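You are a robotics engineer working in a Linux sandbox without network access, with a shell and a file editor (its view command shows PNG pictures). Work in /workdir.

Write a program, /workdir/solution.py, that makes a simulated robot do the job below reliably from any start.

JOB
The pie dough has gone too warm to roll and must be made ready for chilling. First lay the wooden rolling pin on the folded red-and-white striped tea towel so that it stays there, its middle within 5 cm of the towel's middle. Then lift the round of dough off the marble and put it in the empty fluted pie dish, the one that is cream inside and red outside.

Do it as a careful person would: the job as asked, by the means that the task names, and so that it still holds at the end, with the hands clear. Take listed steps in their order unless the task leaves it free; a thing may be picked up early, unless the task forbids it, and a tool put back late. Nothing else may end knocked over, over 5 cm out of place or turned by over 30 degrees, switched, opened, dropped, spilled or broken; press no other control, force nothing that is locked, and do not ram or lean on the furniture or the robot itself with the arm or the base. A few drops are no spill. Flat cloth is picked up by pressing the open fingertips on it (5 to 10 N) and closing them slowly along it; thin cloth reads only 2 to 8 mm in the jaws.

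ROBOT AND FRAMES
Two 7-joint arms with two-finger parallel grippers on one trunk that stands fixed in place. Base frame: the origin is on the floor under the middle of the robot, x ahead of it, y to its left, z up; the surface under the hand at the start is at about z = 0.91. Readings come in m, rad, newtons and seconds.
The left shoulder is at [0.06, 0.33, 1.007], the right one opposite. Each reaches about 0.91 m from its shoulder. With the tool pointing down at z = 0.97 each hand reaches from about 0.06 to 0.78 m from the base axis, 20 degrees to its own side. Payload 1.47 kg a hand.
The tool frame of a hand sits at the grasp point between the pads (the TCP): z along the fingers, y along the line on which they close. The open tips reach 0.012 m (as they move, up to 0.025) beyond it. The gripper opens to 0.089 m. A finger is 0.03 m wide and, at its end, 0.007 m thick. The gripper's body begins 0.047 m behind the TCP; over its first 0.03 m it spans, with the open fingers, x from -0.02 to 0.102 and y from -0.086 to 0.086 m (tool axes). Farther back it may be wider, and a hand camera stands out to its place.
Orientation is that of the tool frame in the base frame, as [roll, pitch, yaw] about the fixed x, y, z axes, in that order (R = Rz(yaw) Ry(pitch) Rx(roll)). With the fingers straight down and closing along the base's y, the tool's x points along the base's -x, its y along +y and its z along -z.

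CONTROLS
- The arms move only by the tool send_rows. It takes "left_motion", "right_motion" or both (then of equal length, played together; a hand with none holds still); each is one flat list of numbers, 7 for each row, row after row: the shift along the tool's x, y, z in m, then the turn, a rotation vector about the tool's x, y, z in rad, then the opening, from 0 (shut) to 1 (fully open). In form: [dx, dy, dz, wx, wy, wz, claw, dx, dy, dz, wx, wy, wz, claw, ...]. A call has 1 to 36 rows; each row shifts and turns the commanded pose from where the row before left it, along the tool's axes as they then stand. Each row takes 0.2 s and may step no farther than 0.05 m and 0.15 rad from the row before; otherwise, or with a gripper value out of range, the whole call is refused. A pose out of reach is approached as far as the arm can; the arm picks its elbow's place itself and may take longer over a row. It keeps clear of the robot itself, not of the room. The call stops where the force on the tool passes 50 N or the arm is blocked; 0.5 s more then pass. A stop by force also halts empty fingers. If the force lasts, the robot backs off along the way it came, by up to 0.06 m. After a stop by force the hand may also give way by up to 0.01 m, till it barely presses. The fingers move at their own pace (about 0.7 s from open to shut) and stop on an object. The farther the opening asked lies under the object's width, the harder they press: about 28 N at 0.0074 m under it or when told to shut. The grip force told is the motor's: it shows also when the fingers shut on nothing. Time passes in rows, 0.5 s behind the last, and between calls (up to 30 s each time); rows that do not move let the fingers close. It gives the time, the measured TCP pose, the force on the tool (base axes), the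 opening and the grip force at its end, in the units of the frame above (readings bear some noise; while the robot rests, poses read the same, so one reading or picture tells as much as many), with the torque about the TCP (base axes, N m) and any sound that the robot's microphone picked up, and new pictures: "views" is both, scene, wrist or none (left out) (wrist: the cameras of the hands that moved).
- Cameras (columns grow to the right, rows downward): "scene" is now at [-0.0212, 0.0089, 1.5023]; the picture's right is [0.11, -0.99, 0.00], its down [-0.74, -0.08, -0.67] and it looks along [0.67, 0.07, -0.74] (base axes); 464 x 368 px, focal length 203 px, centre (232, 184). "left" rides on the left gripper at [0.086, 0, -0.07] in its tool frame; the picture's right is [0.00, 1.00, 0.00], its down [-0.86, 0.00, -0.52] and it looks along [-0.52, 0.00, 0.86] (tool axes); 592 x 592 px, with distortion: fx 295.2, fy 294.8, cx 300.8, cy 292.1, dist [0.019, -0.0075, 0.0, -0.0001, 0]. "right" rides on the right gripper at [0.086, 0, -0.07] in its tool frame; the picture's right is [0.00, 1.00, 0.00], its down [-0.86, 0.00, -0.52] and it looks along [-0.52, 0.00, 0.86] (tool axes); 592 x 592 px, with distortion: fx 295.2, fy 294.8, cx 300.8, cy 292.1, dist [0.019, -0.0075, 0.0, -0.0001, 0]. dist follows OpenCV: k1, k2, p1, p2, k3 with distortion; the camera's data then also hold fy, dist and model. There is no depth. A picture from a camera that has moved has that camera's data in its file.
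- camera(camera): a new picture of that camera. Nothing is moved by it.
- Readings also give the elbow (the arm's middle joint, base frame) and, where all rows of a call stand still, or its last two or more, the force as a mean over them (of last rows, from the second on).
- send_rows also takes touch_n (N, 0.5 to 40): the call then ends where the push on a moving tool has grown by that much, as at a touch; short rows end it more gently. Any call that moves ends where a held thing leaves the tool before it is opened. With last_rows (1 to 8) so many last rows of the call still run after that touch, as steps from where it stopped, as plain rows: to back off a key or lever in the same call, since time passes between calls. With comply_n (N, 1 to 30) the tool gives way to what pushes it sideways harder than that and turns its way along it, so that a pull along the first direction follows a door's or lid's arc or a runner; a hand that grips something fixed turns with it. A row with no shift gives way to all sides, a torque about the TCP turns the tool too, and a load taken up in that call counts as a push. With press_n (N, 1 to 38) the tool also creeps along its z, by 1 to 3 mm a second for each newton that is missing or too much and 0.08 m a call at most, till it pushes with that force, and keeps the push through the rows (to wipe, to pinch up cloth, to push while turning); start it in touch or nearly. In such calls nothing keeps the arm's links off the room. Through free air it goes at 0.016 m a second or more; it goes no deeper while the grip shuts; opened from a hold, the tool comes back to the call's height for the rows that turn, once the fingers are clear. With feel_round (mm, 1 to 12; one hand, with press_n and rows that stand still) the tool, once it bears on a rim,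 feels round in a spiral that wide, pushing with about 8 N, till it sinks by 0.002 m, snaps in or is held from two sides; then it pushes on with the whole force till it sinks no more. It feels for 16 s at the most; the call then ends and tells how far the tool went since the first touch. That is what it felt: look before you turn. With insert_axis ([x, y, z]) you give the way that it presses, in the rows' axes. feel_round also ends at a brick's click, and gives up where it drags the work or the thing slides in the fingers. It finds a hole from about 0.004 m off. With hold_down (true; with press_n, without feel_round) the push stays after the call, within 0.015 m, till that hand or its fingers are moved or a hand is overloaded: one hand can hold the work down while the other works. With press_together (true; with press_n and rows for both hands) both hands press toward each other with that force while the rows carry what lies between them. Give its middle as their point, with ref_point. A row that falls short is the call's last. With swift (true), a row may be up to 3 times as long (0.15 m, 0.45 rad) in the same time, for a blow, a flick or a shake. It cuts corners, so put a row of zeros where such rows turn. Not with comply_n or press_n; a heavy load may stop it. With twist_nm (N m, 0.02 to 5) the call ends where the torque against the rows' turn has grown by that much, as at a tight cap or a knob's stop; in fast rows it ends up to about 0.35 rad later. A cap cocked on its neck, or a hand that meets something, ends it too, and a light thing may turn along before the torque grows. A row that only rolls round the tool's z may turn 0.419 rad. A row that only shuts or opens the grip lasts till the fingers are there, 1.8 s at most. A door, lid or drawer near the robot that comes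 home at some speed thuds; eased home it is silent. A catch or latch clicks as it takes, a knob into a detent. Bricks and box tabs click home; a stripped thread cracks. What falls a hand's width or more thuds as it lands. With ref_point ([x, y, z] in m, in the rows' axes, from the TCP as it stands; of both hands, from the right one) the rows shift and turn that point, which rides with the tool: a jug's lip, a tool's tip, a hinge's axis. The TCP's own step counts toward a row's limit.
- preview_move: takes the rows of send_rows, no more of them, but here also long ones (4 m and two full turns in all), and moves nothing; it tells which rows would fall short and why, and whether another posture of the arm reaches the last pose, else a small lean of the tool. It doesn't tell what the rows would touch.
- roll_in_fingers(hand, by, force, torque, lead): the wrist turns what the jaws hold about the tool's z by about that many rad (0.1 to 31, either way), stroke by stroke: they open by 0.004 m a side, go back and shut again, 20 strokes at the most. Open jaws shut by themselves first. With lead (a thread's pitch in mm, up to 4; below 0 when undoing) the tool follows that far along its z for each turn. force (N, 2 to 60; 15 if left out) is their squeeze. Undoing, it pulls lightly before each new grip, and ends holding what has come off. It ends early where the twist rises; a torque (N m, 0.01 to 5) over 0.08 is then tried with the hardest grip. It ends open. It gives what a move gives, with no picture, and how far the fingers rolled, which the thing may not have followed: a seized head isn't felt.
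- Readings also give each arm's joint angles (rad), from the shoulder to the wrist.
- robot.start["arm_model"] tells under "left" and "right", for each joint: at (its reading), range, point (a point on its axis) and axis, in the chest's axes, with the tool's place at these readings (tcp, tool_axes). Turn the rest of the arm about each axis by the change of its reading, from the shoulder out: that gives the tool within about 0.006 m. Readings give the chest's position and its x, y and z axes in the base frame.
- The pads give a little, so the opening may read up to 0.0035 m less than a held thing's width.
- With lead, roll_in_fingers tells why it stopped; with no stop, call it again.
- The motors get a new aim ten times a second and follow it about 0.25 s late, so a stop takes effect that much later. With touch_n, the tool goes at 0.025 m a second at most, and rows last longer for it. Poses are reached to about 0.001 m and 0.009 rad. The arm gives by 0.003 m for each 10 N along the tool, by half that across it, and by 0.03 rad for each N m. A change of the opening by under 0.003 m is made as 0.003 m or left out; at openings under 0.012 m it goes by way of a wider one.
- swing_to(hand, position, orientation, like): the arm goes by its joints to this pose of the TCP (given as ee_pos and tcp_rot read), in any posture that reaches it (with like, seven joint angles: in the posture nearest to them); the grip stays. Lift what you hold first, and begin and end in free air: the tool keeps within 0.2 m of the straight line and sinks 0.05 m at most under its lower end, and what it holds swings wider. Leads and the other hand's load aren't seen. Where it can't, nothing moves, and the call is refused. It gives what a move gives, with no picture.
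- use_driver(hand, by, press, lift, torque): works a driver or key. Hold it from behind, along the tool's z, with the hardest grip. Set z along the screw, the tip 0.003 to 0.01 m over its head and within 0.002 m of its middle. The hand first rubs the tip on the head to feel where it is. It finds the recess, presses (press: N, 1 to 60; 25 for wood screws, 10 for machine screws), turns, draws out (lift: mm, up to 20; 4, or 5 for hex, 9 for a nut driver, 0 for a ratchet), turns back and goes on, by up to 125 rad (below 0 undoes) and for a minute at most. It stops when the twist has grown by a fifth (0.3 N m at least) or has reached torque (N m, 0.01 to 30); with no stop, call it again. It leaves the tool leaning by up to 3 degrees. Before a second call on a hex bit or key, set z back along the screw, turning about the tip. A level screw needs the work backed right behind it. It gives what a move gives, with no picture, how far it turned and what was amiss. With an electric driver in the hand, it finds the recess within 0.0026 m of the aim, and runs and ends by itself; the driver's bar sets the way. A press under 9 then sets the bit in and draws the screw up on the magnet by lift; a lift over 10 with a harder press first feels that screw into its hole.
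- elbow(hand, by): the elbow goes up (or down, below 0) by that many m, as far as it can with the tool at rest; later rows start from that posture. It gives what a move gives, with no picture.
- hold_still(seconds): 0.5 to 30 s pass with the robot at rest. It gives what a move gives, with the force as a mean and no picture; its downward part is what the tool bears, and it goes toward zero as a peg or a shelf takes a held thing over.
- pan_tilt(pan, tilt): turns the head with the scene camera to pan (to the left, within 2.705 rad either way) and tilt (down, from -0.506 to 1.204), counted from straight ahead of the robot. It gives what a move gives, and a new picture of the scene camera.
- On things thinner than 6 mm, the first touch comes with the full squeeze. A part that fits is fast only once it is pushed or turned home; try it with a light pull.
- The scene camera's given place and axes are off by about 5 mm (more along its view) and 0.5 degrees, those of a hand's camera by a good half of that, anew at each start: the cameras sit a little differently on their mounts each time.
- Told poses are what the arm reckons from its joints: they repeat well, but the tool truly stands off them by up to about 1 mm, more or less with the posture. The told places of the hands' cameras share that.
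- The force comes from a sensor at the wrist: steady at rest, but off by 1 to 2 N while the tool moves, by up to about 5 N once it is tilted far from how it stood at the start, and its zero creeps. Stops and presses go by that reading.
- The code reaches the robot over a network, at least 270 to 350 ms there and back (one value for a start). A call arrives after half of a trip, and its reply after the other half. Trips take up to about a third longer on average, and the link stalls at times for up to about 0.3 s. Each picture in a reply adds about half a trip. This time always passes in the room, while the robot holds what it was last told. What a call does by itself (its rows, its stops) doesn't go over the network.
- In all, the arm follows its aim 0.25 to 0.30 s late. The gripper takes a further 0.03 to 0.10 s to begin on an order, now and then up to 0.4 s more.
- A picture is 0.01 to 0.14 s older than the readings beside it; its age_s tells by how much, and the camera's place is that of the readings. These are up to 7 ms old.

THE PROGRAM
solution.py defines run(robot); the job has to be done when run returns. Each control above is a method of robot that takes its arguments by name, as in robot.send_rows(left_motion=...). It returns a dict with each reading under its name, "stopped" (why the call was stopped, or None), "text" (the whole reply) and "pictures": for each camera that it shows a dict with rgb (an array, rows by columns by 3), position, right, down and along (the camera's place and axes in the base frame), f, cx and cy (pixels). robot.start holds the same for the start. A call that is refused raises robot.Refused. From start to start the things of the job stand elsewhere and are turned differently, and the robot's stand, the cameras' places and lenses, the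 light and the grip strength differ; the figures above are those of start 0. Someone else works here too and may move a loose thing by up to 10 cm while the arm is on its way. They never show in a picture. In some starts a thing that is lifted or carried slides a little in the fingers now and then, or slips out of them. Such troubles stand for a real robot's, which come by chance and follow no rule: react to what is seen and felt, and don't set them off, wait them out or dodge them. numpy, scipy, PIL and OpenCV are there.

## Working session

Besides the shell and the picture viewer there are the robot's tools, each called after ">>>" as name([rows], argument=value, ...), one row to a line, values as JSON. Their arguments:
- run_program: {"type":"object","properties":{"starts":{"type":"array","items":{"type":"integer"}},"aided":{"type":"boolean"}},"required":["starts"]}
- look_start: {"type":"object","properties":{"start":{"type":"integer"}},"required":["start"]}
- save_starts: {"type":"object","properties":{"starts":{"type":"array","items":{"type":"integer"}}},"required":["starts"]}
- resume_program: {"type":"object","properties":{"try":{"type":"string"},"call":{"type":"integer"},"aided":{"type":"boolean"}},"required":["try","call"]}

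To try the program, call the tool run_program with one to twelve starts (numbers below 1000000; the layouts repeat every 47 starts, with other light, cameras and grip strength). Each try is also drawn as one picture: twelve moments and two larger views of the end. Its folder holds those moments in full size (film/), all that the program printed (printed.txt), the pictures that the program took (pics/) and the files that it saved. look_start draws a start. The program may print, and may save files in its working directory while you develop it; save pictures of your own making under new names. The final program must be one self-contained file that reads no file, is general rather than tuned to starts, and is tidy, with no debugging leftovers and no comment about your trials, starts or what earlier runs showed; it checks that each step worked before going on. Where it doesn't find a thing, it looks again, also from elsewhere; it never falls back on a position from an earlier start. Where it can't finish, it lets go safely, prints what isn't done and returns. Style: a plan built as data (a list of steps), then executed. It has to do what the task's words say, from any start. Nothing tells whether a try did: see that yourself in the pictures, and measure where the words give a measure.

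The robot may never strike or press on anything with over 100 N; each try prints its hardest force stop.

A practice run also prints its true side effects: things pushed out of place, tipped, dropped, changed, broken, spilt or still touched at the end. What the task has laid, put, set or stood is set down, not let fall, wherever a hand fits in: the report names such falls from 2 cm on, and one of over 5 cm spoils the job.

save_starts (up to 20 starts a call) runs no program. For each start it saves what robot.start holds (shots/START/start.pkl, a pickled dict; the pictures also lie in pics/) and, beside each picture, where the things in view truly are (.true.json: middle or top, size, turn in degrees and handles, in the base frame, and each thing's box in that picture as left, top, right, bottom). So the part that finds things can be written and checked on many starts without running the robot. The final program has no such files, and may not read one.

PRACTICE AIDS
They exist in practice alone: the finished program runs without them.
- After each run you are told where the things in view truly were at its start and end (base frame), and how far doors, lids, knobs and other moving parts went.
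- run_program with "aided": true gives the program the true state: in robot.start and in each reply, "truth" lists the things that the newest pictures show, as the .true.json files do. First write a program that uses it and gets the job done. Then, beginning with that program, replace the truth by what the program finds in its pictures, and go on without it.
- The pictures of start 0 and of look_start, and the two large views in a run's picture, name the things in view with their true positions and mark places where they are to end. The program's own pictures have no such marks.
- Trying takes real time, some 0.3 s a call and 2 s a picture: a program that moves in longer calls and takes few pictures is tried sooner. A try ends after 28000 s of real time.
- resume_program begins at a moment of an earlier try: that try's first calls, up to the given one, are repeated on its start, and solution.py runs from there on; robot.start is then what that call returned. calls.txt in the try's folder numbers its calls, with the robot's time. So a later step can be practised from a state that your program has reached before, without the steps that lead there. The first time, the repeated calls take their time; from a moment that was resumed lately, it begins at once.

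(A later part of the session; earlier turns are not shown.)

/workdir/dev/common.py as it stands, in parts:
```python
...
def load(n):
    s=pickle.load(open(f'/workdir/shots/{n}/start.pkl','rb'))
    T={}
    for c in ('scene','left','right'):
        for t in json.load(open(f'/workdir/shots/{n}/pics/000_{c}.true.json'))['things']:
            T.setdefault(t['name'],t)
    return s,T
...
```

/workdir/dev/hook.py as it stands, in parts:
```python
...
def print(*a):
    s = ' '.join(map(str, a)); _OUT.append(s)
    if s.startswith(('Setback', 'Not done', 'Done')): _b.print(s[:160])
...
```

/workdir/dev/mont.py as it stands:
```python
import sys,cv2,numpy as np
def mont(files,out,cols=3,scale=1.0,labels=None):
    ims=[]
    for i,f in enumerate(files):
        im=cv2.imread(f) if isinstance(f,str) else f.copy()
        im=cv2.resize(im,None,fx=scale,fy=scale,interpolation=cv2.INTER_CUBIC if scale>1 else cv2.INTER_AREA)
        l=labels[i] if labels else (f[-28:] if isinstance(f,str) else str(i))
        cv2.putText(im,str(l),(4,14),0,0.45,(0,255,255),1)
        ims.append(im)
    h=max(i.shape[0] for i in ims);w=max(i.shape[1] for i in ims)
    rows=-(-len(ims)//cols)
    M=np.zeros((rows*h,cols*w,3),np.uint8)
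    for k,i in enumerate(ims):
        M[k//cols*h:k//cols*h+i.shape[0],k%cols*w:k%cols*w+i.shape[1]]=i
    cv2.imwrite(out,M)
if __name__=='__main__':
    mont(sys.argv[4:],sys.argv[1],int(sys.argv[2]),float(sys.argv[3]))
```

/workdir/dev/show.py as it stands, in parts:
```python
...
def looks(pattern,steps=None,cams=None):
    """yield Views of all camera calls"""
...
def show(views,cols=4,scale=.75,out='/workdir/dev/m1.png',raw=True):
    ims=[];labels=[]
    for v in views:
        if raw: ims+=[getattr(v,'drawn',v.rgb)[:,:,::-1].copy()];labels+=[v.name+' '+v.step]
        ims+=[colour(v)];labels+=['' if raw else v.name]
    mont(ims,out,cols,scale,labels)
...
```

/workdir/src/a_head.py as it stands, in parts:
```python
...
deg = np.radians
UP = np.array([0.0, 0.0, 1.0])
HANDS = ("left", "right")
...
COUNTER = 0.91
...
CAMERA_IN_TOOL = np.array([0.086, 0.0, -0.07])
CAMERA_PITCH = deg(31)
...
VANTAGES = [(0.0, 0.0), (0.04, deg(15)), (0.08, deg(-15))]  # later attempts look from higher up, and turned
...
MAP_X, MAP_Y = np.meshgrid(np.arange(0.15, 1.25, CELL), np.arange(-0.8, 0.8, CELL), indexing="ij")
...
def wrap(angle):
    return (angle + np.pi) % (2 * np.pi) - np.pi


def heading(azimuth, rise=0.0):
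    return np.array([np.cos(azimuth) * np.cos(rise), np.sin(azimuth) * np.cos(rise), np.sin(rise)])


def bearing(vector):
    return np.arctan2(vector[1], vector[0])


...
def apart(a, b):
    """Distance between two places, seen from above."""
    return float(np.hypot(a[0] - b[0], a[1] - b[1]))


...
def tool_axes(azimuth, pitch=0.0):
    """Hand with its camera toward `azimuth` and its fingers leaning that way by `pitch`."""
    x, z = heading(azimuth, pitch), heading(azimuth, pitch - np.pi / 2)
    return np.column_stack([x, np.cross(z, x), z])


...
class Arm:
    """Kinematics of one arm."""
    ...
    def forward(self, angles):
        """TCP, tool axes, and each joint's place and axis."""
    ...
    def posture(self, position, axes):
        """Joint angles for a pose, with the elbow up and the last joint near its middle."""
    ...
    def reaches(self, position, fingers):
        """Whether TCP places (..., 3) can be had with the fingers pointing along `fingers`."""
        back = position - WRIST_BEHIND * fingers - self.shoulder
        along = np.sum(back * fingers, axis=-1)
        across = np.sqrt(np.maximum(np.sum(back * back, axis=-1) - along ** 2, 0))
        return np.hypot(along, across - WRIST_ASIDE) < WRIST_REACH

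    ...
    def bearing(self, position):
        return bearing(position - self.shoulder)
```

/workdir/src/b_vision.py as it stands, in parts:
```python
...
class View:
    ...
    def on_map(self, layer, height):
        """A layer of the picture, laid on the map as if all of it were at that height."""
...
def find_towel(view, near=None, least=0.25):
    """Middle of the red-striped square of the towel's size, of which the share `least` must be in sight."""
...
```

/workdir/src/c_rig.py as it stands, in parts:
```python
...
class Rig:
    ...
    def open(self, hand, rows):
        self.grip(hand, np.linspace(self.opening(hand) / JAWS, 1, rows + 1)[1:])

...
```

```bash
cd /workdir && for s in 100 114 116 112; do echo == $s; grep -B5 -m2 'refused' runs/036_start$s/debug.txt | cut -c1-220; done; grep -n -i refus runs/036_start114/calls.txt | head; grep -l refused runs/0[23]*/debug.txt
```

```text
== 100
dough_is_in_dish@43 [0.1s] pin [ 0.879 -0.026  0.948] az53.5 r-0.0 | towel [ 0.872 -0.032  0.927] | dough [0.523 0.294 0.928] | dish [0.523 0.295 0.918] | pitch 0
   44 t 97.9 swing l p[0.3   0.55  1.249] F[ 0.1  0.3 -0.4] w0.0888 g0.0 e1.30 q[-0.7 -0.3 -0.   1.5 -0.   1.9 -0.6] 
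survey@46 [0.7s] pin [ 0.899 -0.033  0.94 ] az52.0 r0.0 | towel [ 0.868 -0.037  0.927] | dough [0.523 0.294 0.928] | dish [0.523 0.295 0.918] | pitch 0
   47 t102.8 swing r p[ 0.517 -0.318  1.309] F[-0.3 -0.3  0.7] w0.0888 g0.1 e1.30 q[-0.1 -0.2  0.   1.4  0.2  1.5 -0.3] 
pin_is_laid@47 [0.0s] pin [ 0.899 -0.033  0.94 ] az52.0 r0.0 | towel [ 0.868 -0.037  0.927] | dough [0.523 0.294 0.928] | dish [0.523 0.295 0.918] | pitch 0
Setback while trying to make sure that the pin has stayed on the towel: swing_to was refused: it found no way there; nothing moved.
   48 t105.1 swing r p[ 0.3   -0.55   1.249] F[-0.1  0.1  0.2] w0.0888 g0.0 e1.30 q[-0.7 -0.3 -0.   1.5 -0.   1.9 -0.6] 
survey@50 [0.7s] pin [ 0.899 -0.033  0.94 ] az52.0 r0.0 | towel [ 0.87  -0.034  0.927] | dough [0.523 0.294 0.928] | dish [0.523 0.295 0.918] | pitch 0
   51 t110.3 swing r p[ 0.518 -0.319  1.309] F[-0.5 -0.3 -0.4] w0.0888 g0.0 e1.31 q[-0.1 -0.2 -0.   1.4  0.2  1.5 -0.3] 
pin_is_laid@51 [0.0s] pin [ 0.899 -0.033  0.94 ] az52.0 r0.0 | towel [ 0.87  -0.034  0.927] | dough [0.523 0.294 0.928] | dish [0.523 0.295 0.918] | pitch 0
Setback while trying to make sure that the pin has stayed on the towel: swing_to was refused: it found no way there; nothing moved.
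== 114
   22 t 50.1 send_ r p[ 0.811 -0.025  1.079] F[-0.1  0.4 -0.4] w0.0889 g0.2 e1.15 q[ 0.5  0.9 -0.6  0.7  1.2  1.1 -1.1] 
set_pin_down@22 [0.0s] pin [0.847 0.029 0.948] az58.1 r0.0 | towel [0.847 0.029 0.927] | dough [ 0.61  -0.034  0.928] | dish [0.508 0.42  0.918] | lead 0.03
   23 t 52.7 swing r p[ 0.3   -0.55   1.251] F[-0.3  0.   0. ] w0.0889 g0.1 e1.30 q[-0.7 -0.3 -0.   1.5 -0.   1.9 -0.6] 
   24 t 55.6 swing l p[0.497 0.32  1.317] F[-0.1  0.5 -0.3] w0.0889 g0.1 e1.30 q[-0.1 -0.2  0.   1.3  0.3  1.6 -0.4] 
pin_is_laid@24 [0.0s] pin [0.847 0.029 0.948] az58.1 r0.0 | towel [0.847 0.029 0.927] | dough [ 0.61  -0.034  0.928] | dish [0.508 0.42  0.918] | lead 0.03
Setback while trying to lay the rolling pin on the tea towel: swing_to was refused: it found no way there; nothing moved.
   25 t 58.5 swing l p[0.301 0.551 1.25 ] F[ 0.1  0.  -0.3] w0.0889 g0.0 e1.30 q[-0.7 -0.3 -0.   1.5 -0.   1.9 -0.6] 
survey@27 [0.7s] pin [0.868 0.048 0.94 ] az56.0 r0.0 | towel [0.834 0.038 0.927] | dough [ 0.61  -0.034  0.928] | dish [0.508 0.42  0.918] | lead 0.03
   28 t 64.0 swing l p[0.507 0.328 1.309] F[ 0.2  0.3 -0.3] w0.0889 g0.0 e1.31 q[-0.1 -0.2 -0.   1.3  0.3  1.6 -0.4] 
pin_is_laid@28 [0.0s] pin [0.868 0.048 0.94 ] az56.0 r0.0 | towel [0.834 0.038 0.927] | dough [ 0.61  -0.034  0.928] | dish [0.508 0.42  0.918] | lead 0.03
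Setback while trying to lay the rolling pin on the tea towel: swing_to was refused: it found no way there; nothing moved.
== 116
   39 t 80.1 send_ l p[ 0.822 -0.019  1.079] F[ 0.1 -0.3 -0.1] w0.0884 g0.2 e1.16 q[ 0.6  0.9 -0.5  0.9  0.7  0.6 -0.4] 
set_pin_down@39 [0.0s] pin [ 0.891 -0.063  0.948] az-31.6 r0.0 | towel [ 0.891 -0.063  0.927] | dough [ 0.558 -0.229  0.928] | dish [0.44  0.17  0.918] | lead 0.05
   40 t 82.9 swing l p[0.3   0.551 1.25 ] F[-0.1  0.2 -0.1] w0.0884 g0.1 e1.30 q[-0.7 -0.3 -0.   1.5 -0.   1.9 -0.6] 
   41 t 85.8 swing r p[ 0.511 -0.334  1.316] F[ 0.  -0.4 -0.3] w0.0888 g0.0 e1.30 q[-0.2 -0.2  0.   1.3  0.3  1.6 -0.4] 
pin_is_laid@41 [0.0s] pin [ 0.891 -0.063  0.948] az-31.6 r0.0 | towel [ 0.891 -0.063  0.927] | dough [ 0.558 -0.229  0.928] | dish [0.44  0.17  0.918] | lead 0.05
Setback while trying to lay the rolling pin on the tea towel: swing_to was refused: it found no way there; nothing moved.
--
   45 t 95.1 swing l p[0.518 0.311 1.304] F[ 0.  -0.2 -0.2] w0.0884 g0.0 e1.30 q[-0.1 -0.3 -0.   1.6  0.2  1.3 -0.4] 
survey@46 [1.5s] pin [ 0.887 -0.074  0.94 ] az148.0 r0.0 | towel [ 0.888 -0.064  0.927] | dough [ 0.558 -0.229  0.928] | dish [0.44  0.17  0.918] | lead 0.05
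   47 t 99.0 swing l p[0.301 0.55  1.25 ] F[0. 0. 0.] w0.0884 g0.1 e1.30 q[-0.7 -0.3 -0.   1.5 -0.   1.9 -0.6] 
   48 t102.0 swing r p[ 0.516 -0.338  1.309] F[ 0.   0.  -0.3] w0.0888 g0.0 e1.31 q[-0.2 -0.2  0.   1.3  0.3  1.6 -0.4] 
pin_is_laid@48 [0.0s] pin [ 0.887 -0.074  0.94 ] az148.0 r0.0 | towel [ 0.888 -0.064  0.927] | dough [ 0.558 -0.229  0.928] | dish [0.44  0.17  0.918] | lead 0.05
Setback while trying to lay the rolling pin on the tea towel: swing_to was refused: it found no way there; nothing moved.
== 112
dough_is_in_dish@43 [0.1s] pin [ 0.872 -0.274  0.948] az9.3 r0.0 | towel [ 0.882 -0.278  0.927] | dough [0.504 0.303 0.928] | dish [0.508 0.302 0.918] | pitch 0
   44 t106.1 swing l p[0.3  0.55 1.25] F[ 0.4  0.  -0.1] w0.0890 g0.0 e1.30 q[-0.7 -0.3 -0.   1.5 -0.   1.9 -0.6] 
survey@46 [0.8s] pin [ 0.892 -0.288  0.94 ] az8.0 r0.0 | towel [ 0.868 -0.28   0.927] | dough [0.504 0.303 0.928] | dish [0.508 0.302 0.918] | pitch 0
   47 t110.9 swing r p[ 0.543 -0.422  1.269] F[0.1 0.9 0.6] w0.0883 g0.2 e1.30 q[-0.3 -0.1  0.   1.4  0.2  1.5 -0.4] 
pin_is_laid@47 [0.0s] pin [ 0.892 -0.288  0.94 ] az8.0 r0.0 | towel [ 0.868 -0.28   0.927] | dough [0.504 0.303 0.928] | dish [0.508 0.302 0.918] | pitch 0
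Setback while trying to make sure that the pin has stayed on the towel: swing_to was refused: it found no way there; nothing moved.
   48 t112.8 swing r p[ 0.3   -0.55   1.249] F[-0.2  0.6  0.1] w0.0883 g0.0 e1.30 q[-0.7 -0.3 -0.   1.5 -0.   1.9 -0.6] 
survey@50 [0.8s] pin [ 0.889 -0.288  0.94 ] az8.0 r0.0 | towel [ 0.869 -0.281  0.927] | dough [0.504 0.303 0.928] | dish [0.508 0.302 0.918] | pitch 0
   51 t118.2 swing r p[ 0.539 -0.425  1.27 ] F[-0.4  0.4  0.3] w0.0883 g0.1 e1.30 q[-0.3 -0.1  0.   1.4  0.2  1.5 -0.4] 
pin_is_laid@51 [0.0s] pin [ 0.889 -0.288  0.94 ] az8.0 r0.0 | towel [ 0.869 -0.281  0.927] | dough [0.504 0.303 0.928] | dish [0.508 0.302 0.918] | pitch 0
Setback while trying to make sure that the pin has stayed on the towel: swing_to was refused: it found no way there; nothing moved.
runs/036_start100/debug.txt
runs/036_start108/debug.txt
runs/036_start109/debug.txt
runs/036_start111/debug.txt
runs/036_start112/debug.txt
runs/036_start114/debug.txt
runs/036_start116/debug.txt
runs/036_start117/debug.txt
```

```bash
cd /workdir/dev && python3 - <<'E'
from show import *
vs=[v for v in looks('036_start116',['pin_is_laid','carry_pin'])]
print([(v.name,v.step,v.cam,v.position.round(2)) for v in vs])
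show(vs[:4],4,.75)
for v in vs: print(find_towel(v,np.array([.892,-.064,.927]),0.1))
E
```

```text
[('036_116@36', 'carry_pin', 'left', array([ 0.84, -0.03,  1.09]))]
[ 0.888 -0.066  0.927]
```

View /workdir/dev/m1.png

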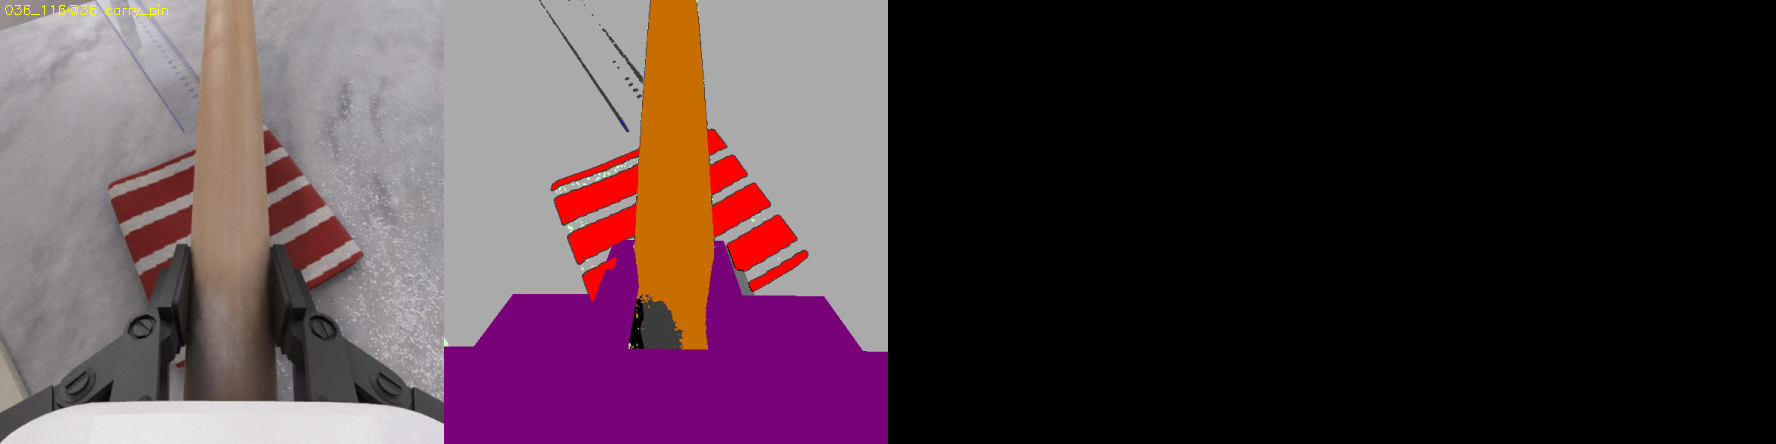

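```bash
cd /workdir/dev && cat > t16.py <<'E'
from show import *
import re
np.set_printoptions(precision=2,suppress=True,linewidth=200)
s,T=load(0);arms={h:Arm(s,h) for h in HANDS}
print(arms['left'].ranges.T)
def pose(hand,target,height,azimuth):
    arm=arms[hand]
    for back in np.arange(0,0.6,0.02):
        camera = target + height * UP - back * heading(arm.bearing(target))
        ahead = (target - camera) @ heading(azimuth)
        axes = tool_axes(azimuth, CAMERA_PITCH + np.arctan2(ahead, height) + deg(2))
        position = camera - axes @ CAMERA_IN_TOOL
        if arm.reaches(position, axes[:, 2]): return position,axes,back
for name,t,az in [('100',[.899,-.033,.94],52),('114',[.847,.029,.948],58),('116',[.891,-.063,.948],-31.6),('112',[.892,-.288,.94],8)]:
    t=np.array(t);hand=min(HANDS,key=lambda h:apart(t,arms[h].shoulder));o=arms[hand].bearing(t)
    for hi,tu in VANTAGES:
        p,a,b=pose(hand,t,.4+hi,o+wrap(4*(deg(az)-o))/4+tu)
        print(name,hand,hi,p,'back',b,'pitch %.0f'%np.degrees(np.arccos(-a[2,2])),'az %.0f'%np.degrees(bearing(a[:,0])-o),arms[hand].posture(p,a))
# accepted swings
for r in sorted(glob.glob('/workdir/runs/03[256]*/log.json')):
    for e in json.load(open(r)):
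        if e['control']=='swing_to' and e['step']=='pin_is_laid':
            for h in HANDS:
                H=e['hands'][h]
                if H[0][0]>.6: print(r.split('/')[-2],h,np.array(H[0]),np.array(H[3]),np.array(H[4]))
E
python3 t16.py | awk 'NR<16 || NR%3==0' | head -50; python3 - <<'E'
from show import *
vs=[v for v in looks('036_start116',['size_up_towel'],'hand')]
print([(v.name,v.step,v.cam,v.position.round(2)) for v in vs])
show(vs[:4],4,.75)
E
grep -v '^  ' ../runs/036_start116/debug.txt | cut -c1-150 | head -12
```

```text
[[-3.05 -2.02 -3.05 -0.05 -3.05 -1.66 -3.05]
 [ 3.05  2.06  3.05  3.16  3.05  3.11  3.05]]
100 right 0.0 [ 0.77 -0.08  1.23] back 0.14 pitch 49 az 32 [ 0.2   0.61  0.    0.8   0.59  1.09 -0.81]
100 right 0.04 [ 0.69 -0.11  1.27] back 0.22 pitch 52 az 47 [ 0.11  0.42  0.    0.96  0.79  1.31 -1.09]
100 right 0.08 [ 0.73 -0.09  1.31] back 0.18 pitch 53 az 17 [ 0.26  0.38  0.    0.98  0.38  0.93 -0.47]
114 left 0.0 [0.76 0.06 1.24] back 0.08 pitch 44 az -11 [ 0.32  0.58  0.    0.81  0.2   1.01 -0.28]
114 left 0.04 [0.74 0.07 1.28] back 0.1 pitch 46 az 4 [ 0.38  0.51  0.    0.82 -0.07  1.02  0.1 ]
114 left 0.08 [0.7  0.09 1.32] back 0.16 pitch 50 az -26 [ 0.23  0.35  0.    0.95  0.49  1.12 -0.64]
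116 right 0.0 [ 0.74 -0.11  1.24] back 0.16 pitch 50 az 41 [ 0.13  0.5   0.    0.93  0.7   1.18 -0.99]
116 right 0.04 [ 0.66 -0.14  1.28] back 0.24 pitch 50 az 56 [ 0.03  0.39  0.    0.94  0.82  1.49 -1.19]
116 right 0.08 [ 0.72 -0.12  1.32] back 0.18 pitch 52 az 26 [ 0.19  0.38  0.    0.93  0.5   1.07 -0.64]
112 right 0.0 [ 0.8  -0.29  1.23] back 0.08 pitch 44 az 5 [ 0.03  0.47  0.    1.    0.1   0.9  -0.14]
112 right 0.04 [ 0.78 -0.3   1.27] back 0.1 pitch 45 az 20 [-0.04  0.52  0.    0.8   0.35  1.11 -0.48]
112 right 0.08 [ 0.76 -0.29  1.31] back 0.12 pitch 47 az -10 [ 0.1   0.43  0.    0.86 -0.18  1.06  0.24]
032_start47 left [0.76 0.12 1.24] [ 0.2   0.51  0.02  0.9   0.32  1.04 -0.48] [0.24 0.29 1.24]
032_start48 right [ 0.81 -0.28  1.23] [-0.03  0.53  0.    0.92  0.47  0.97 -0.64] [ 0.25 -0.34  1.23]
032_start58 left [0.77 0.16 1.23] [ 0.08  0.52  0.03  0.9   0.56  1.1  -0.81] [0.25 0.31 1.24]
032_start59 right [ 0.79 -0.33  1.23] [-0.1   0.55  0.03  0.81  0.29  1.12 -0.46] [ 0.26 -0.35  1.23]
032_start63 left [0.72 0.07 1.24] [ 0.23  0.46 -0.01  0.98  0.59  1.12 -0.86] [0.23 0.29 1.25]
032_start64 right [ 0.76 -0.07  1.23] [ 0.24  0.59  0.01  0.83  0.49  1.04 -0.68] [ 0.26 -0.28  1.22]
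032_start66 right [ 0.71 -0.08  1.24] [ 0.31  0.48  0.01  0.85  0.16  1.21 -0.27] [ 0.23 -0.27  1.24]
032_start71 right [ 0.79 -0.25  1.24] [ 0.    0.48 -0.01  1.    0.56  0.96 -0.75] [ 0.24 -0.33  1.24]
035_start101 right [ 0.74 -0.11  1.23] [ 0.12  0.48  0.03  0.98  0.68  1.11 -0.97] [ 0.24 -0.31  1.24]
035_start104 right [ 0.75 -0.24  1.24] [ 0.33  0.48 -0.04  0.92 -0.56  1.24  0.89] [ 0.23 -0.27  1.24]
035_start105 left [0.78 0.16 1.23] [ 0.07  0.58  0.02  0.83  0.6   1.12 -0.85] [0.26 0.32 1.22]
035_start94 left [0.76 0.12 1.24] [ 0.22  0.48  0.01  0.95  0.26  0.98 -0.39] [0.24 0.29 1.24]
035_start95 right [ 0.82 -0.27  1.23] [-0.03  0.6   0.02  0.84  0.47  0.94 -0.64] [ 0.27 -0.34  1.22]
035_start97 right [ 0.74 -0.21  1.24] [ 0.08  0.45 -0.02  0.93  0.34  1.19 -0.55] [ 0.23 -0.32  1.25]
035_start98 right [ 0.79 -0.29  1.23] [-0.03  0.54  0.03  0.84  0.25  1.09 -0.4 ] [ 0.26 -0.33  1.23]
036_start100 right [ 0.72 -0.09  1.32] [ 0.26  0.42  0.01  0.87  0.36  1.04 -0.46] [ 0.22 -0.29  1.25]
036_start107 right [ 0.67 -0.09  1.27] [ 0.09  0.49  0.03  0.8   0.75  1.49 -1.11] [ 0.24 -0.31  1.24]
036_start109 right [ 0.72 -0.11  1.28] [ 0.2   0.41  0.02  0.92  0.41  1.15 -0.6 ] [ 0.22 -0.3   1.25]
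036_start110 left [0.61 0.12 1.31] [ 0.04  0.34  0.03  0.9   0.79  1.62 -1.15] [0.21 0.32 1.27]
036_start112 right [ 0.77 -0.29  1.28] [-0.04  0.5  -0.    0.8   0.35  1.14 -0.48] [ 0.25 -0.34  1.24]
036_start113 right [ 0.68 -0.09  1.31] [ 0.35  0.27  0.04  1.02 -0.05  1.11  0.06] [ 0.18 -0.28  1.27]
036_start117 right [ 0.73 -0.13  1.32] [ 0.19  0.39  0.    0.91  0.41  1.06 -0.53] [ 0.22 -0.3   1.26]
[('036_116@8', 'size_up_towel', 'right', array([ 0.79, -0.08,  1.32])), ('036_116@15', 'size_up_towel', 'right', array([ 0.79, -0.08,  1.32])), ('036_116@25', 'size_up_towel', 'right', array([ 0.77, -0.1 ,  1.36]))]
survey@4 [0.7s] pin [ 0.557 -0.265  0.94 ] az84.0 r0.0 | towel [ 0.862 -0.052  0.927] | dough [ 0.519 -0.21   0.928] | dish [0.44  0.17  0.918] | lead
pin_is_laid@4 [0.0s] pin [ 0.557 -0.265  0.94 ] az84.0 r0.0 | towel [ 0.862 -0.052  0.927] | dough [ 0.519 -0.21   0.928] | dish [0.44  0.17  0.918] |
size_up_towel@8 [0.3s] pin [ 0.557 -0.265  0.94 ] az84.0 r0.0 | towel [ 0.862 -0.052  0.927] | dough [ 0.519 -0.21   0.928] | dish [0.44  0.17  0.918]
Setback while trying to lay the rolling pin on the tea towel: the towel is not where it was.
survey@11 [0.7s] pin [ 0.558 -0.264  0.94 ] az84.0 r0.0 | towel [ 0.862 -0.052  0.927] | dough [ 0.519 -0.21   0.928] | dish [0.44  0.17  0.918] | lea
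pin_is_laid@11 [0.0s] pin [ 0.558 -0.264  0.94 ] az84.0 r0.0 | towel [ 0.862 -0.052  0.927] | dough [ 0.519 -0.21   0.928] | dish [0.44  0.17  0.918] 
size_up_towel@15 [0.3s] pin [ 0.558 -0.264  0.94 ] az84.0 r0.0 | towel [ 0.862 -0.052  0.927] | dough [ 0.519 -0.21   0.928] | dish [0.44  0.17  0.918
Setback while trying to lay the rolling pin on the tea towel: the towel is not where it was.
survey@20 [1.4s] pin [ 0.577 -0.293  0.94 ] az92.0 r0.0 | towel [ 0.888 -0.064  0.927] | dough [ 0.519 -0.21   0.928] | dish [0.44  0.17  0.918] | lea
pin_is_laid@20 [0.0s] pin [ 0.577 -0.293  0.94 ] az92.0 r0.0 | towel [ 0.888 -0.064  0.927] | dough [ 0.519 -0.21   0.928] | dish [0.44  0.17  0.918] 
size_up_towel@25 [0.3s] pin [ 0.577 -0.293  0.94 ] az92.0 r0.0 | towel [ 0.891 -0.063  0.927] | dough [ 0.519 -0.21   0.928] | dish [0.44  0.17  0.918
size_up_pin@28 [0.5s] pin [ 0.561 -0.288  0.942] az-91.6 r-3.7 | towel [ 0.891 -0.063  0.927] | dough [ 0.558 -0.229  0.928] | dish [0.44  0.17  0.918
```

View /workdir/dev/m1.png

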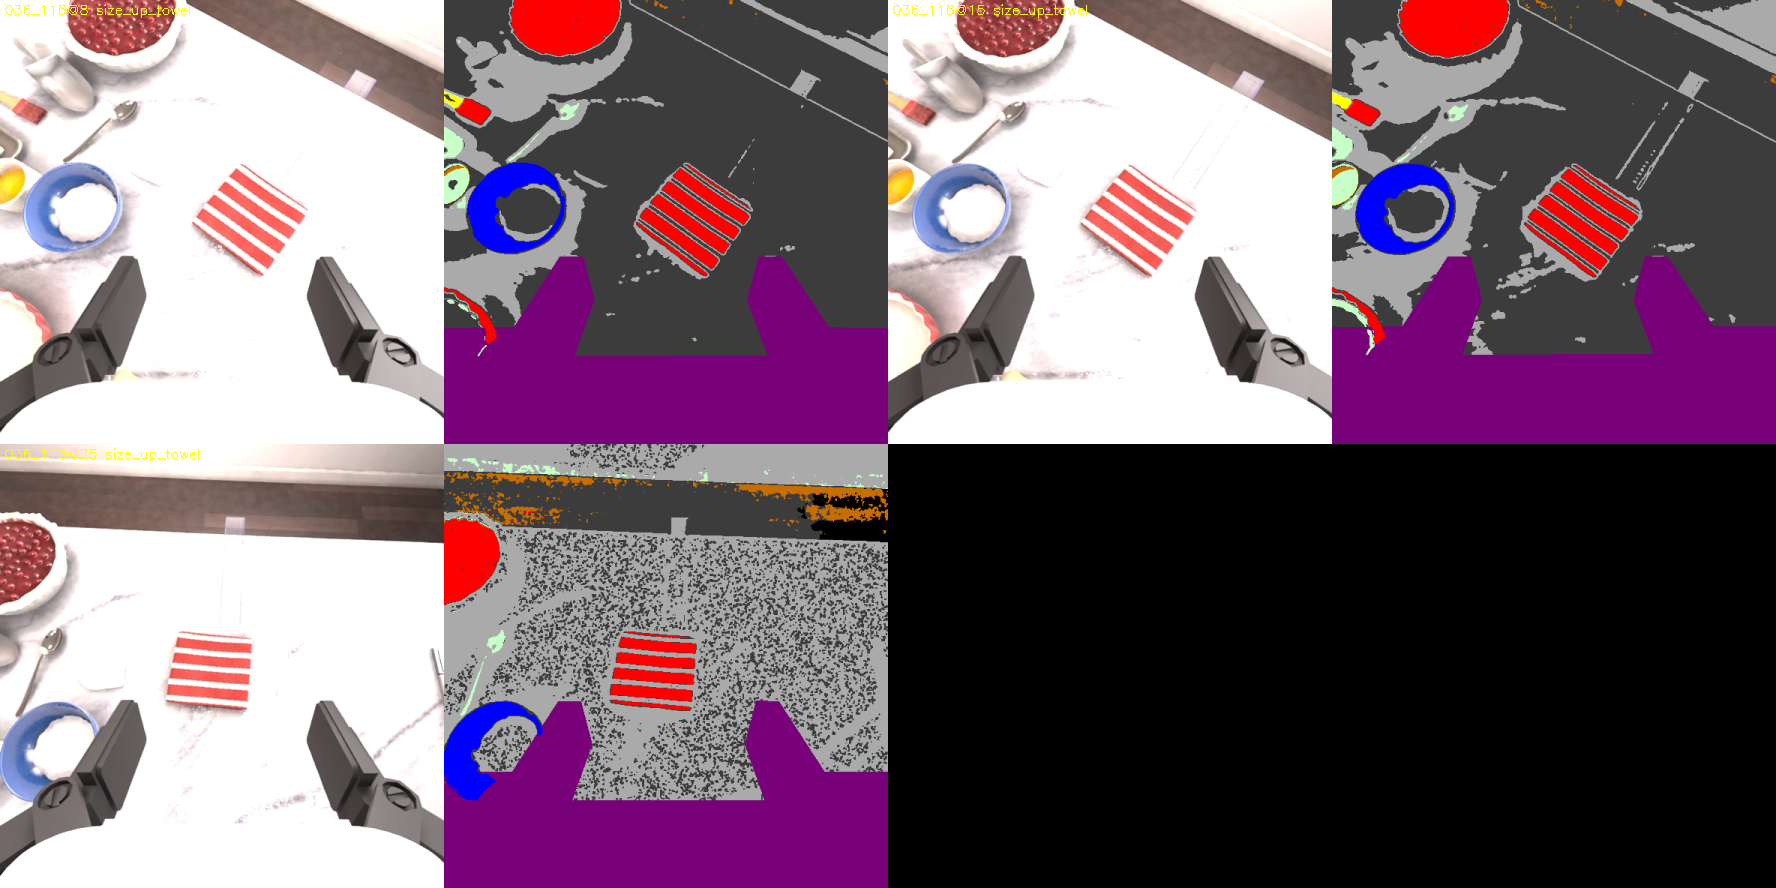

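```bash
cd /workdir/dev && cat > t17.py <<'E'
from show import *
from multiprocessing import Pool
cv2.setNumThreads(1)
def work(run):
    o={}
    for v in looks(run):
        m=v.on_map(~v.hidden,COUNTER)&(MAP_X>.55)&(MAP_X<.9)&(abs(MAP_Y)<.35)
        if m.sum()<1500: continue
        L=v.on_map(v.rgb.max(axis=2),COUNTER)[m]
        o.setdefault(v.cam,[]).append(int(np.median(L)))
    return run,o
runs=[r.split('/')[-1] for r in sorted(glob.glob('/workdir/runs/0[23][0-9]*'))]
seen_={}
for r in runs: seen_[r.split('start')[1]]=r
R=Pool(os.cpu_count()).map(work,list(seen_.values()))
rows=[(max(l),r,c,l) for r,o in R for c,l in o.items()]
rows.sort()
for x in rows[:6]+rows[-22:]: print(x[1],x[2],x[3][:14])
print(len(rows),np.percentile([x[0] for x in rows],[5,25,50,75,95]))
E
python3 t17.py
cat > t18.py <<'E'
from show import *
np.set_printoptions(precision=3,suppress=True,linewidth=200)
s,T=load(0);arms={h:Arm(s,h) for h in HANDS}
def path(h,a,b):
    P=np.array([arms[h].forward(np.array(a)+(np.array(b)-a)*t)[0] for t in np.linspace(0,1,21)])
    d=P[-1]-P[0];d/=np.linalg.norm(d)+1e-9;o=P-P[0];dev=np.linalg.norm(o-np.outer(o@d,d),axis=1).max()
    return 'sink %.3f dev %.3f'%(min(P[0,2],P[-1,2])-P[:,2].min(),dev),P[0],P[-1]
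print(path('right',[-0.1,-0.2,0,1.4,0.2,1.5,-0.3],[0.26,0.38,0,0.98,0.38,0.93,-0.47]))
print(path('right',[-0.7,-0.3,0,1.5,0,1.9,-0.6],[0.26,0.38,0,0.98,0.38,0.93,-0.47]))
print(path('left',[-0.1,-0.2,0,1.3,0.3,1.6,-0.4],[0.23,0.35,0,0.95,0.49,1.12,-0.64]))
print(path('right',[-0.3,-0.1,0,1.4,0.2,1.5,-0.4],[-0.04,0.52,0,0.8,0.35,1.11,-0.48]))
out=[]
for r in sorted(glob.glob('/workdir/runs/03[256]*/log.json')):
    L=json.load(open(r))
    for p,e in zip(L,L[1:]):
        if e['control']=='swing_to':
            h=max(HANDS,key=lambda h:np.abs(np.array(e['hands'][h][3])-p['hands'][h][3]).max())
            out.append((path(h,p['hands'][h][3],e['hands'][h][3]),r.split('/')[-2],e['step']))
out.sort(key=lambda x:x[0][0])
for x in out[-8:]: print(x)
E
python3 t18.py
```

```text
034_start49 left [103, 113, 113]
024_start22 left [114, 103, 100]
034_start69 left [107, 115, 112]
035_start97 left [121, 114, 120, 103, 108]
031_start70 scene [122, 122, 121, 122]
034_start57 scene [127, 127, 127, 127, 123, 123, 123]
025_start15 scene [196, 196, 182, 182, 182]
034_start54 scene [173, 173, 173, 173, 193, 193, 196]
023_start11 scene [172, 172, 192, 197]
034_start62 right [168, 165, 168, 154, 155, 198, 170, 164, 168, 176]
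030_start3 left [191, 193, 177, 138, 199]
030_start6 right [197, 200, 176, 174, 167, 181, 186]
032_start61 left [157, 174, 200, 172, 176, 158, 180, 176, 132, 158, 164]
034_start60 right [169, 159, 201, 147, 153, 196, 117, 151, 158, 158, 153]
035_start104 right [186, 170, 198, 187, 159, 176, 201, 153]
023_start11 left [167, 142, 205, 153, 154, 170, 165, 184, 170, 153]
032_start59 scene [190, 190, 201, 205]
032_start71 right [160, 158, 206, 140, 166, 189, 173, 157]
032_start47 left [161, 146, 207, 158, 158, 172, 177, 192, 160, 158]
034_start62 scene [207, 207, 207, 207, 191, 191, 191]
032_start59 left [208, 174, 197, 180]
032_start51 left [209, 201]
032_start64 right [211, 186, 175, 168, 166, 172]
032_start66 left [211, 213, 166, 156, 184, 180, 113, 143]
036_start109 scene [213, 213, 213, 213, 213, 202, 202, 203, 203]
034_start60 left [176, 221, 168, 189, 173, 203, 191, 157, 214, 187, 166]
034_start54 left [215, 237, 213]
036_start116 right [254, 254, 254, 255, 253]
195 [134.  155.5 170.  185.  206.3]
('sink 0.000 dev 0.026', array([ 0.519, -0.328,  1.315]), array([ 0.731, -0.093,  1.312]))
('sink 0.000 dev 0.112', array([ 0.321, -0.55 ,  1.255]), array([ 0.731, -0.093,  1.312]))
('sink 0.000 dev 0.022', array([0.498, 0.3  , 1.348]), array([0.695, 0.09 , 1.317]))
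('sink 0.000 dev 0.021', array([ 0.538, -0.428,  1.268]), array([ 0.782, -0.295,  1.269]))
(('sink 0.003 dev 0.043', array([0.301, 0.55 , 1.249]), array([0.504, 0.289, 1.242])), '036_start108', 'size_up_dish')
(('sink 0.003 dev 0.049', array([0.3 , 0.55, 1.25]), array([0.516, 0.293, 1.264])), '036_start108', 'survey')
(('sink 0.003 dev 0.049', array([0.301, 0.549, 1.25 ]), array([0.517, 0.292, 1.264])), '036_start111', 'survey')
(('sink 0.003 dev 0.049', array([0.301, 0.55 , 1.251]), array([0.517, 0.294, 1.264])), '036_start111', 'survey')
(('sink 0.004 dev 0.007', array([ 0.669, -0.216,  1.265]), array([ 0.691, -0.096,  1.269])), '036_start100', 'pin_is_laid')
(('sink 0.004 dev 0.040', array([0.3 , 0.55, 1.25]), array([0.51 , 0.31 , 1.243])), '036_start100', 'size_up_dish')
(('sink 0.005 dev 0.011', array([ 0.666, -0.199,  1.305]), array([ 0.734, -0.122,  1.31 ])), '036_start117', 'pin_is_laid')
(('sink 0.012 dev 0.043', array([ 0.818, -0.285,  1.08 ]), array([ 0.748, -0.237,  1.237])), '035_start104', 'pin_is_laid')
```

```bash
cd /workdir/dev && python3 - <<'E'
from show import *
vs=[v for v in looks('036_start116',None,'hand') if v.cam=='right']
print([(v.name,v.step,v.cam,v.tint.round(3)) for v in vs])
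w=[v for v in looks('034_start54',None,'hand') if v.cam=='left']
print([(v.name,v.step,v.cam,v.tint.round(3)) for v in w])
show([vs[2],vs[-1]]+w[:4],4,.75)
E
ls ../runs/036_start116/pics | head -50
```

```text
[('036_116@8', 'size_up_towel', 'right', array([0.066, 0.006], dtype=float32)), ('036_116@15', 'size_up_towel', 'right', array([0.065, 0.006], dtype=float32)), ('036_116@17', 'survey', 'right', array([ 0.07 , -0.002], dtype=float32)), ('036_116@25', 'size_up_towel', 'right', array([ 0.06 , -0.001], dtype=float32)), ('036_116@43', 'survey', 'right', array([ 0.067, -0.004], dtype=float32))]
[('034_54@42', 'size_up_dish', 'left', array([-0.007, -0.021], dtype=float32)), ('034_54@53', 'size_up_dish', 'left', array([-0.006, -0.023], dtype=float32)), ('034_54@72', 'dough_is_in_dish', 'left', array([-0.007, -0.02 ], dtype=float32))]
000_left.json
000_left.png
000_right.json
000_right.png
000_scene.json
000_scene.png
004_scene.json
004_scene.png
005_scene.json
005_scene.png
006_scene.json
006_scene.png
007_scene.json
007_scene.png
009_right.json
009_right.png
012_scene.json
012_scene.png
013_scene.json
013_scene.png
014_scene.json
014_scene.png
015_scene.json
015_scene.png
017_right.json
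017_right.png
020_right.json
020_right.png
024_left.json
024_left.png
026_scene.json
026_scene.png
027_scene.json
027_scene.png
029_right.json
029_right.png
033_left.json
033_left.png
036_left.json
036_left.png
044_left.json
044_left.png
056_right.json
056_right.png
061_left.json
061_left.png
```

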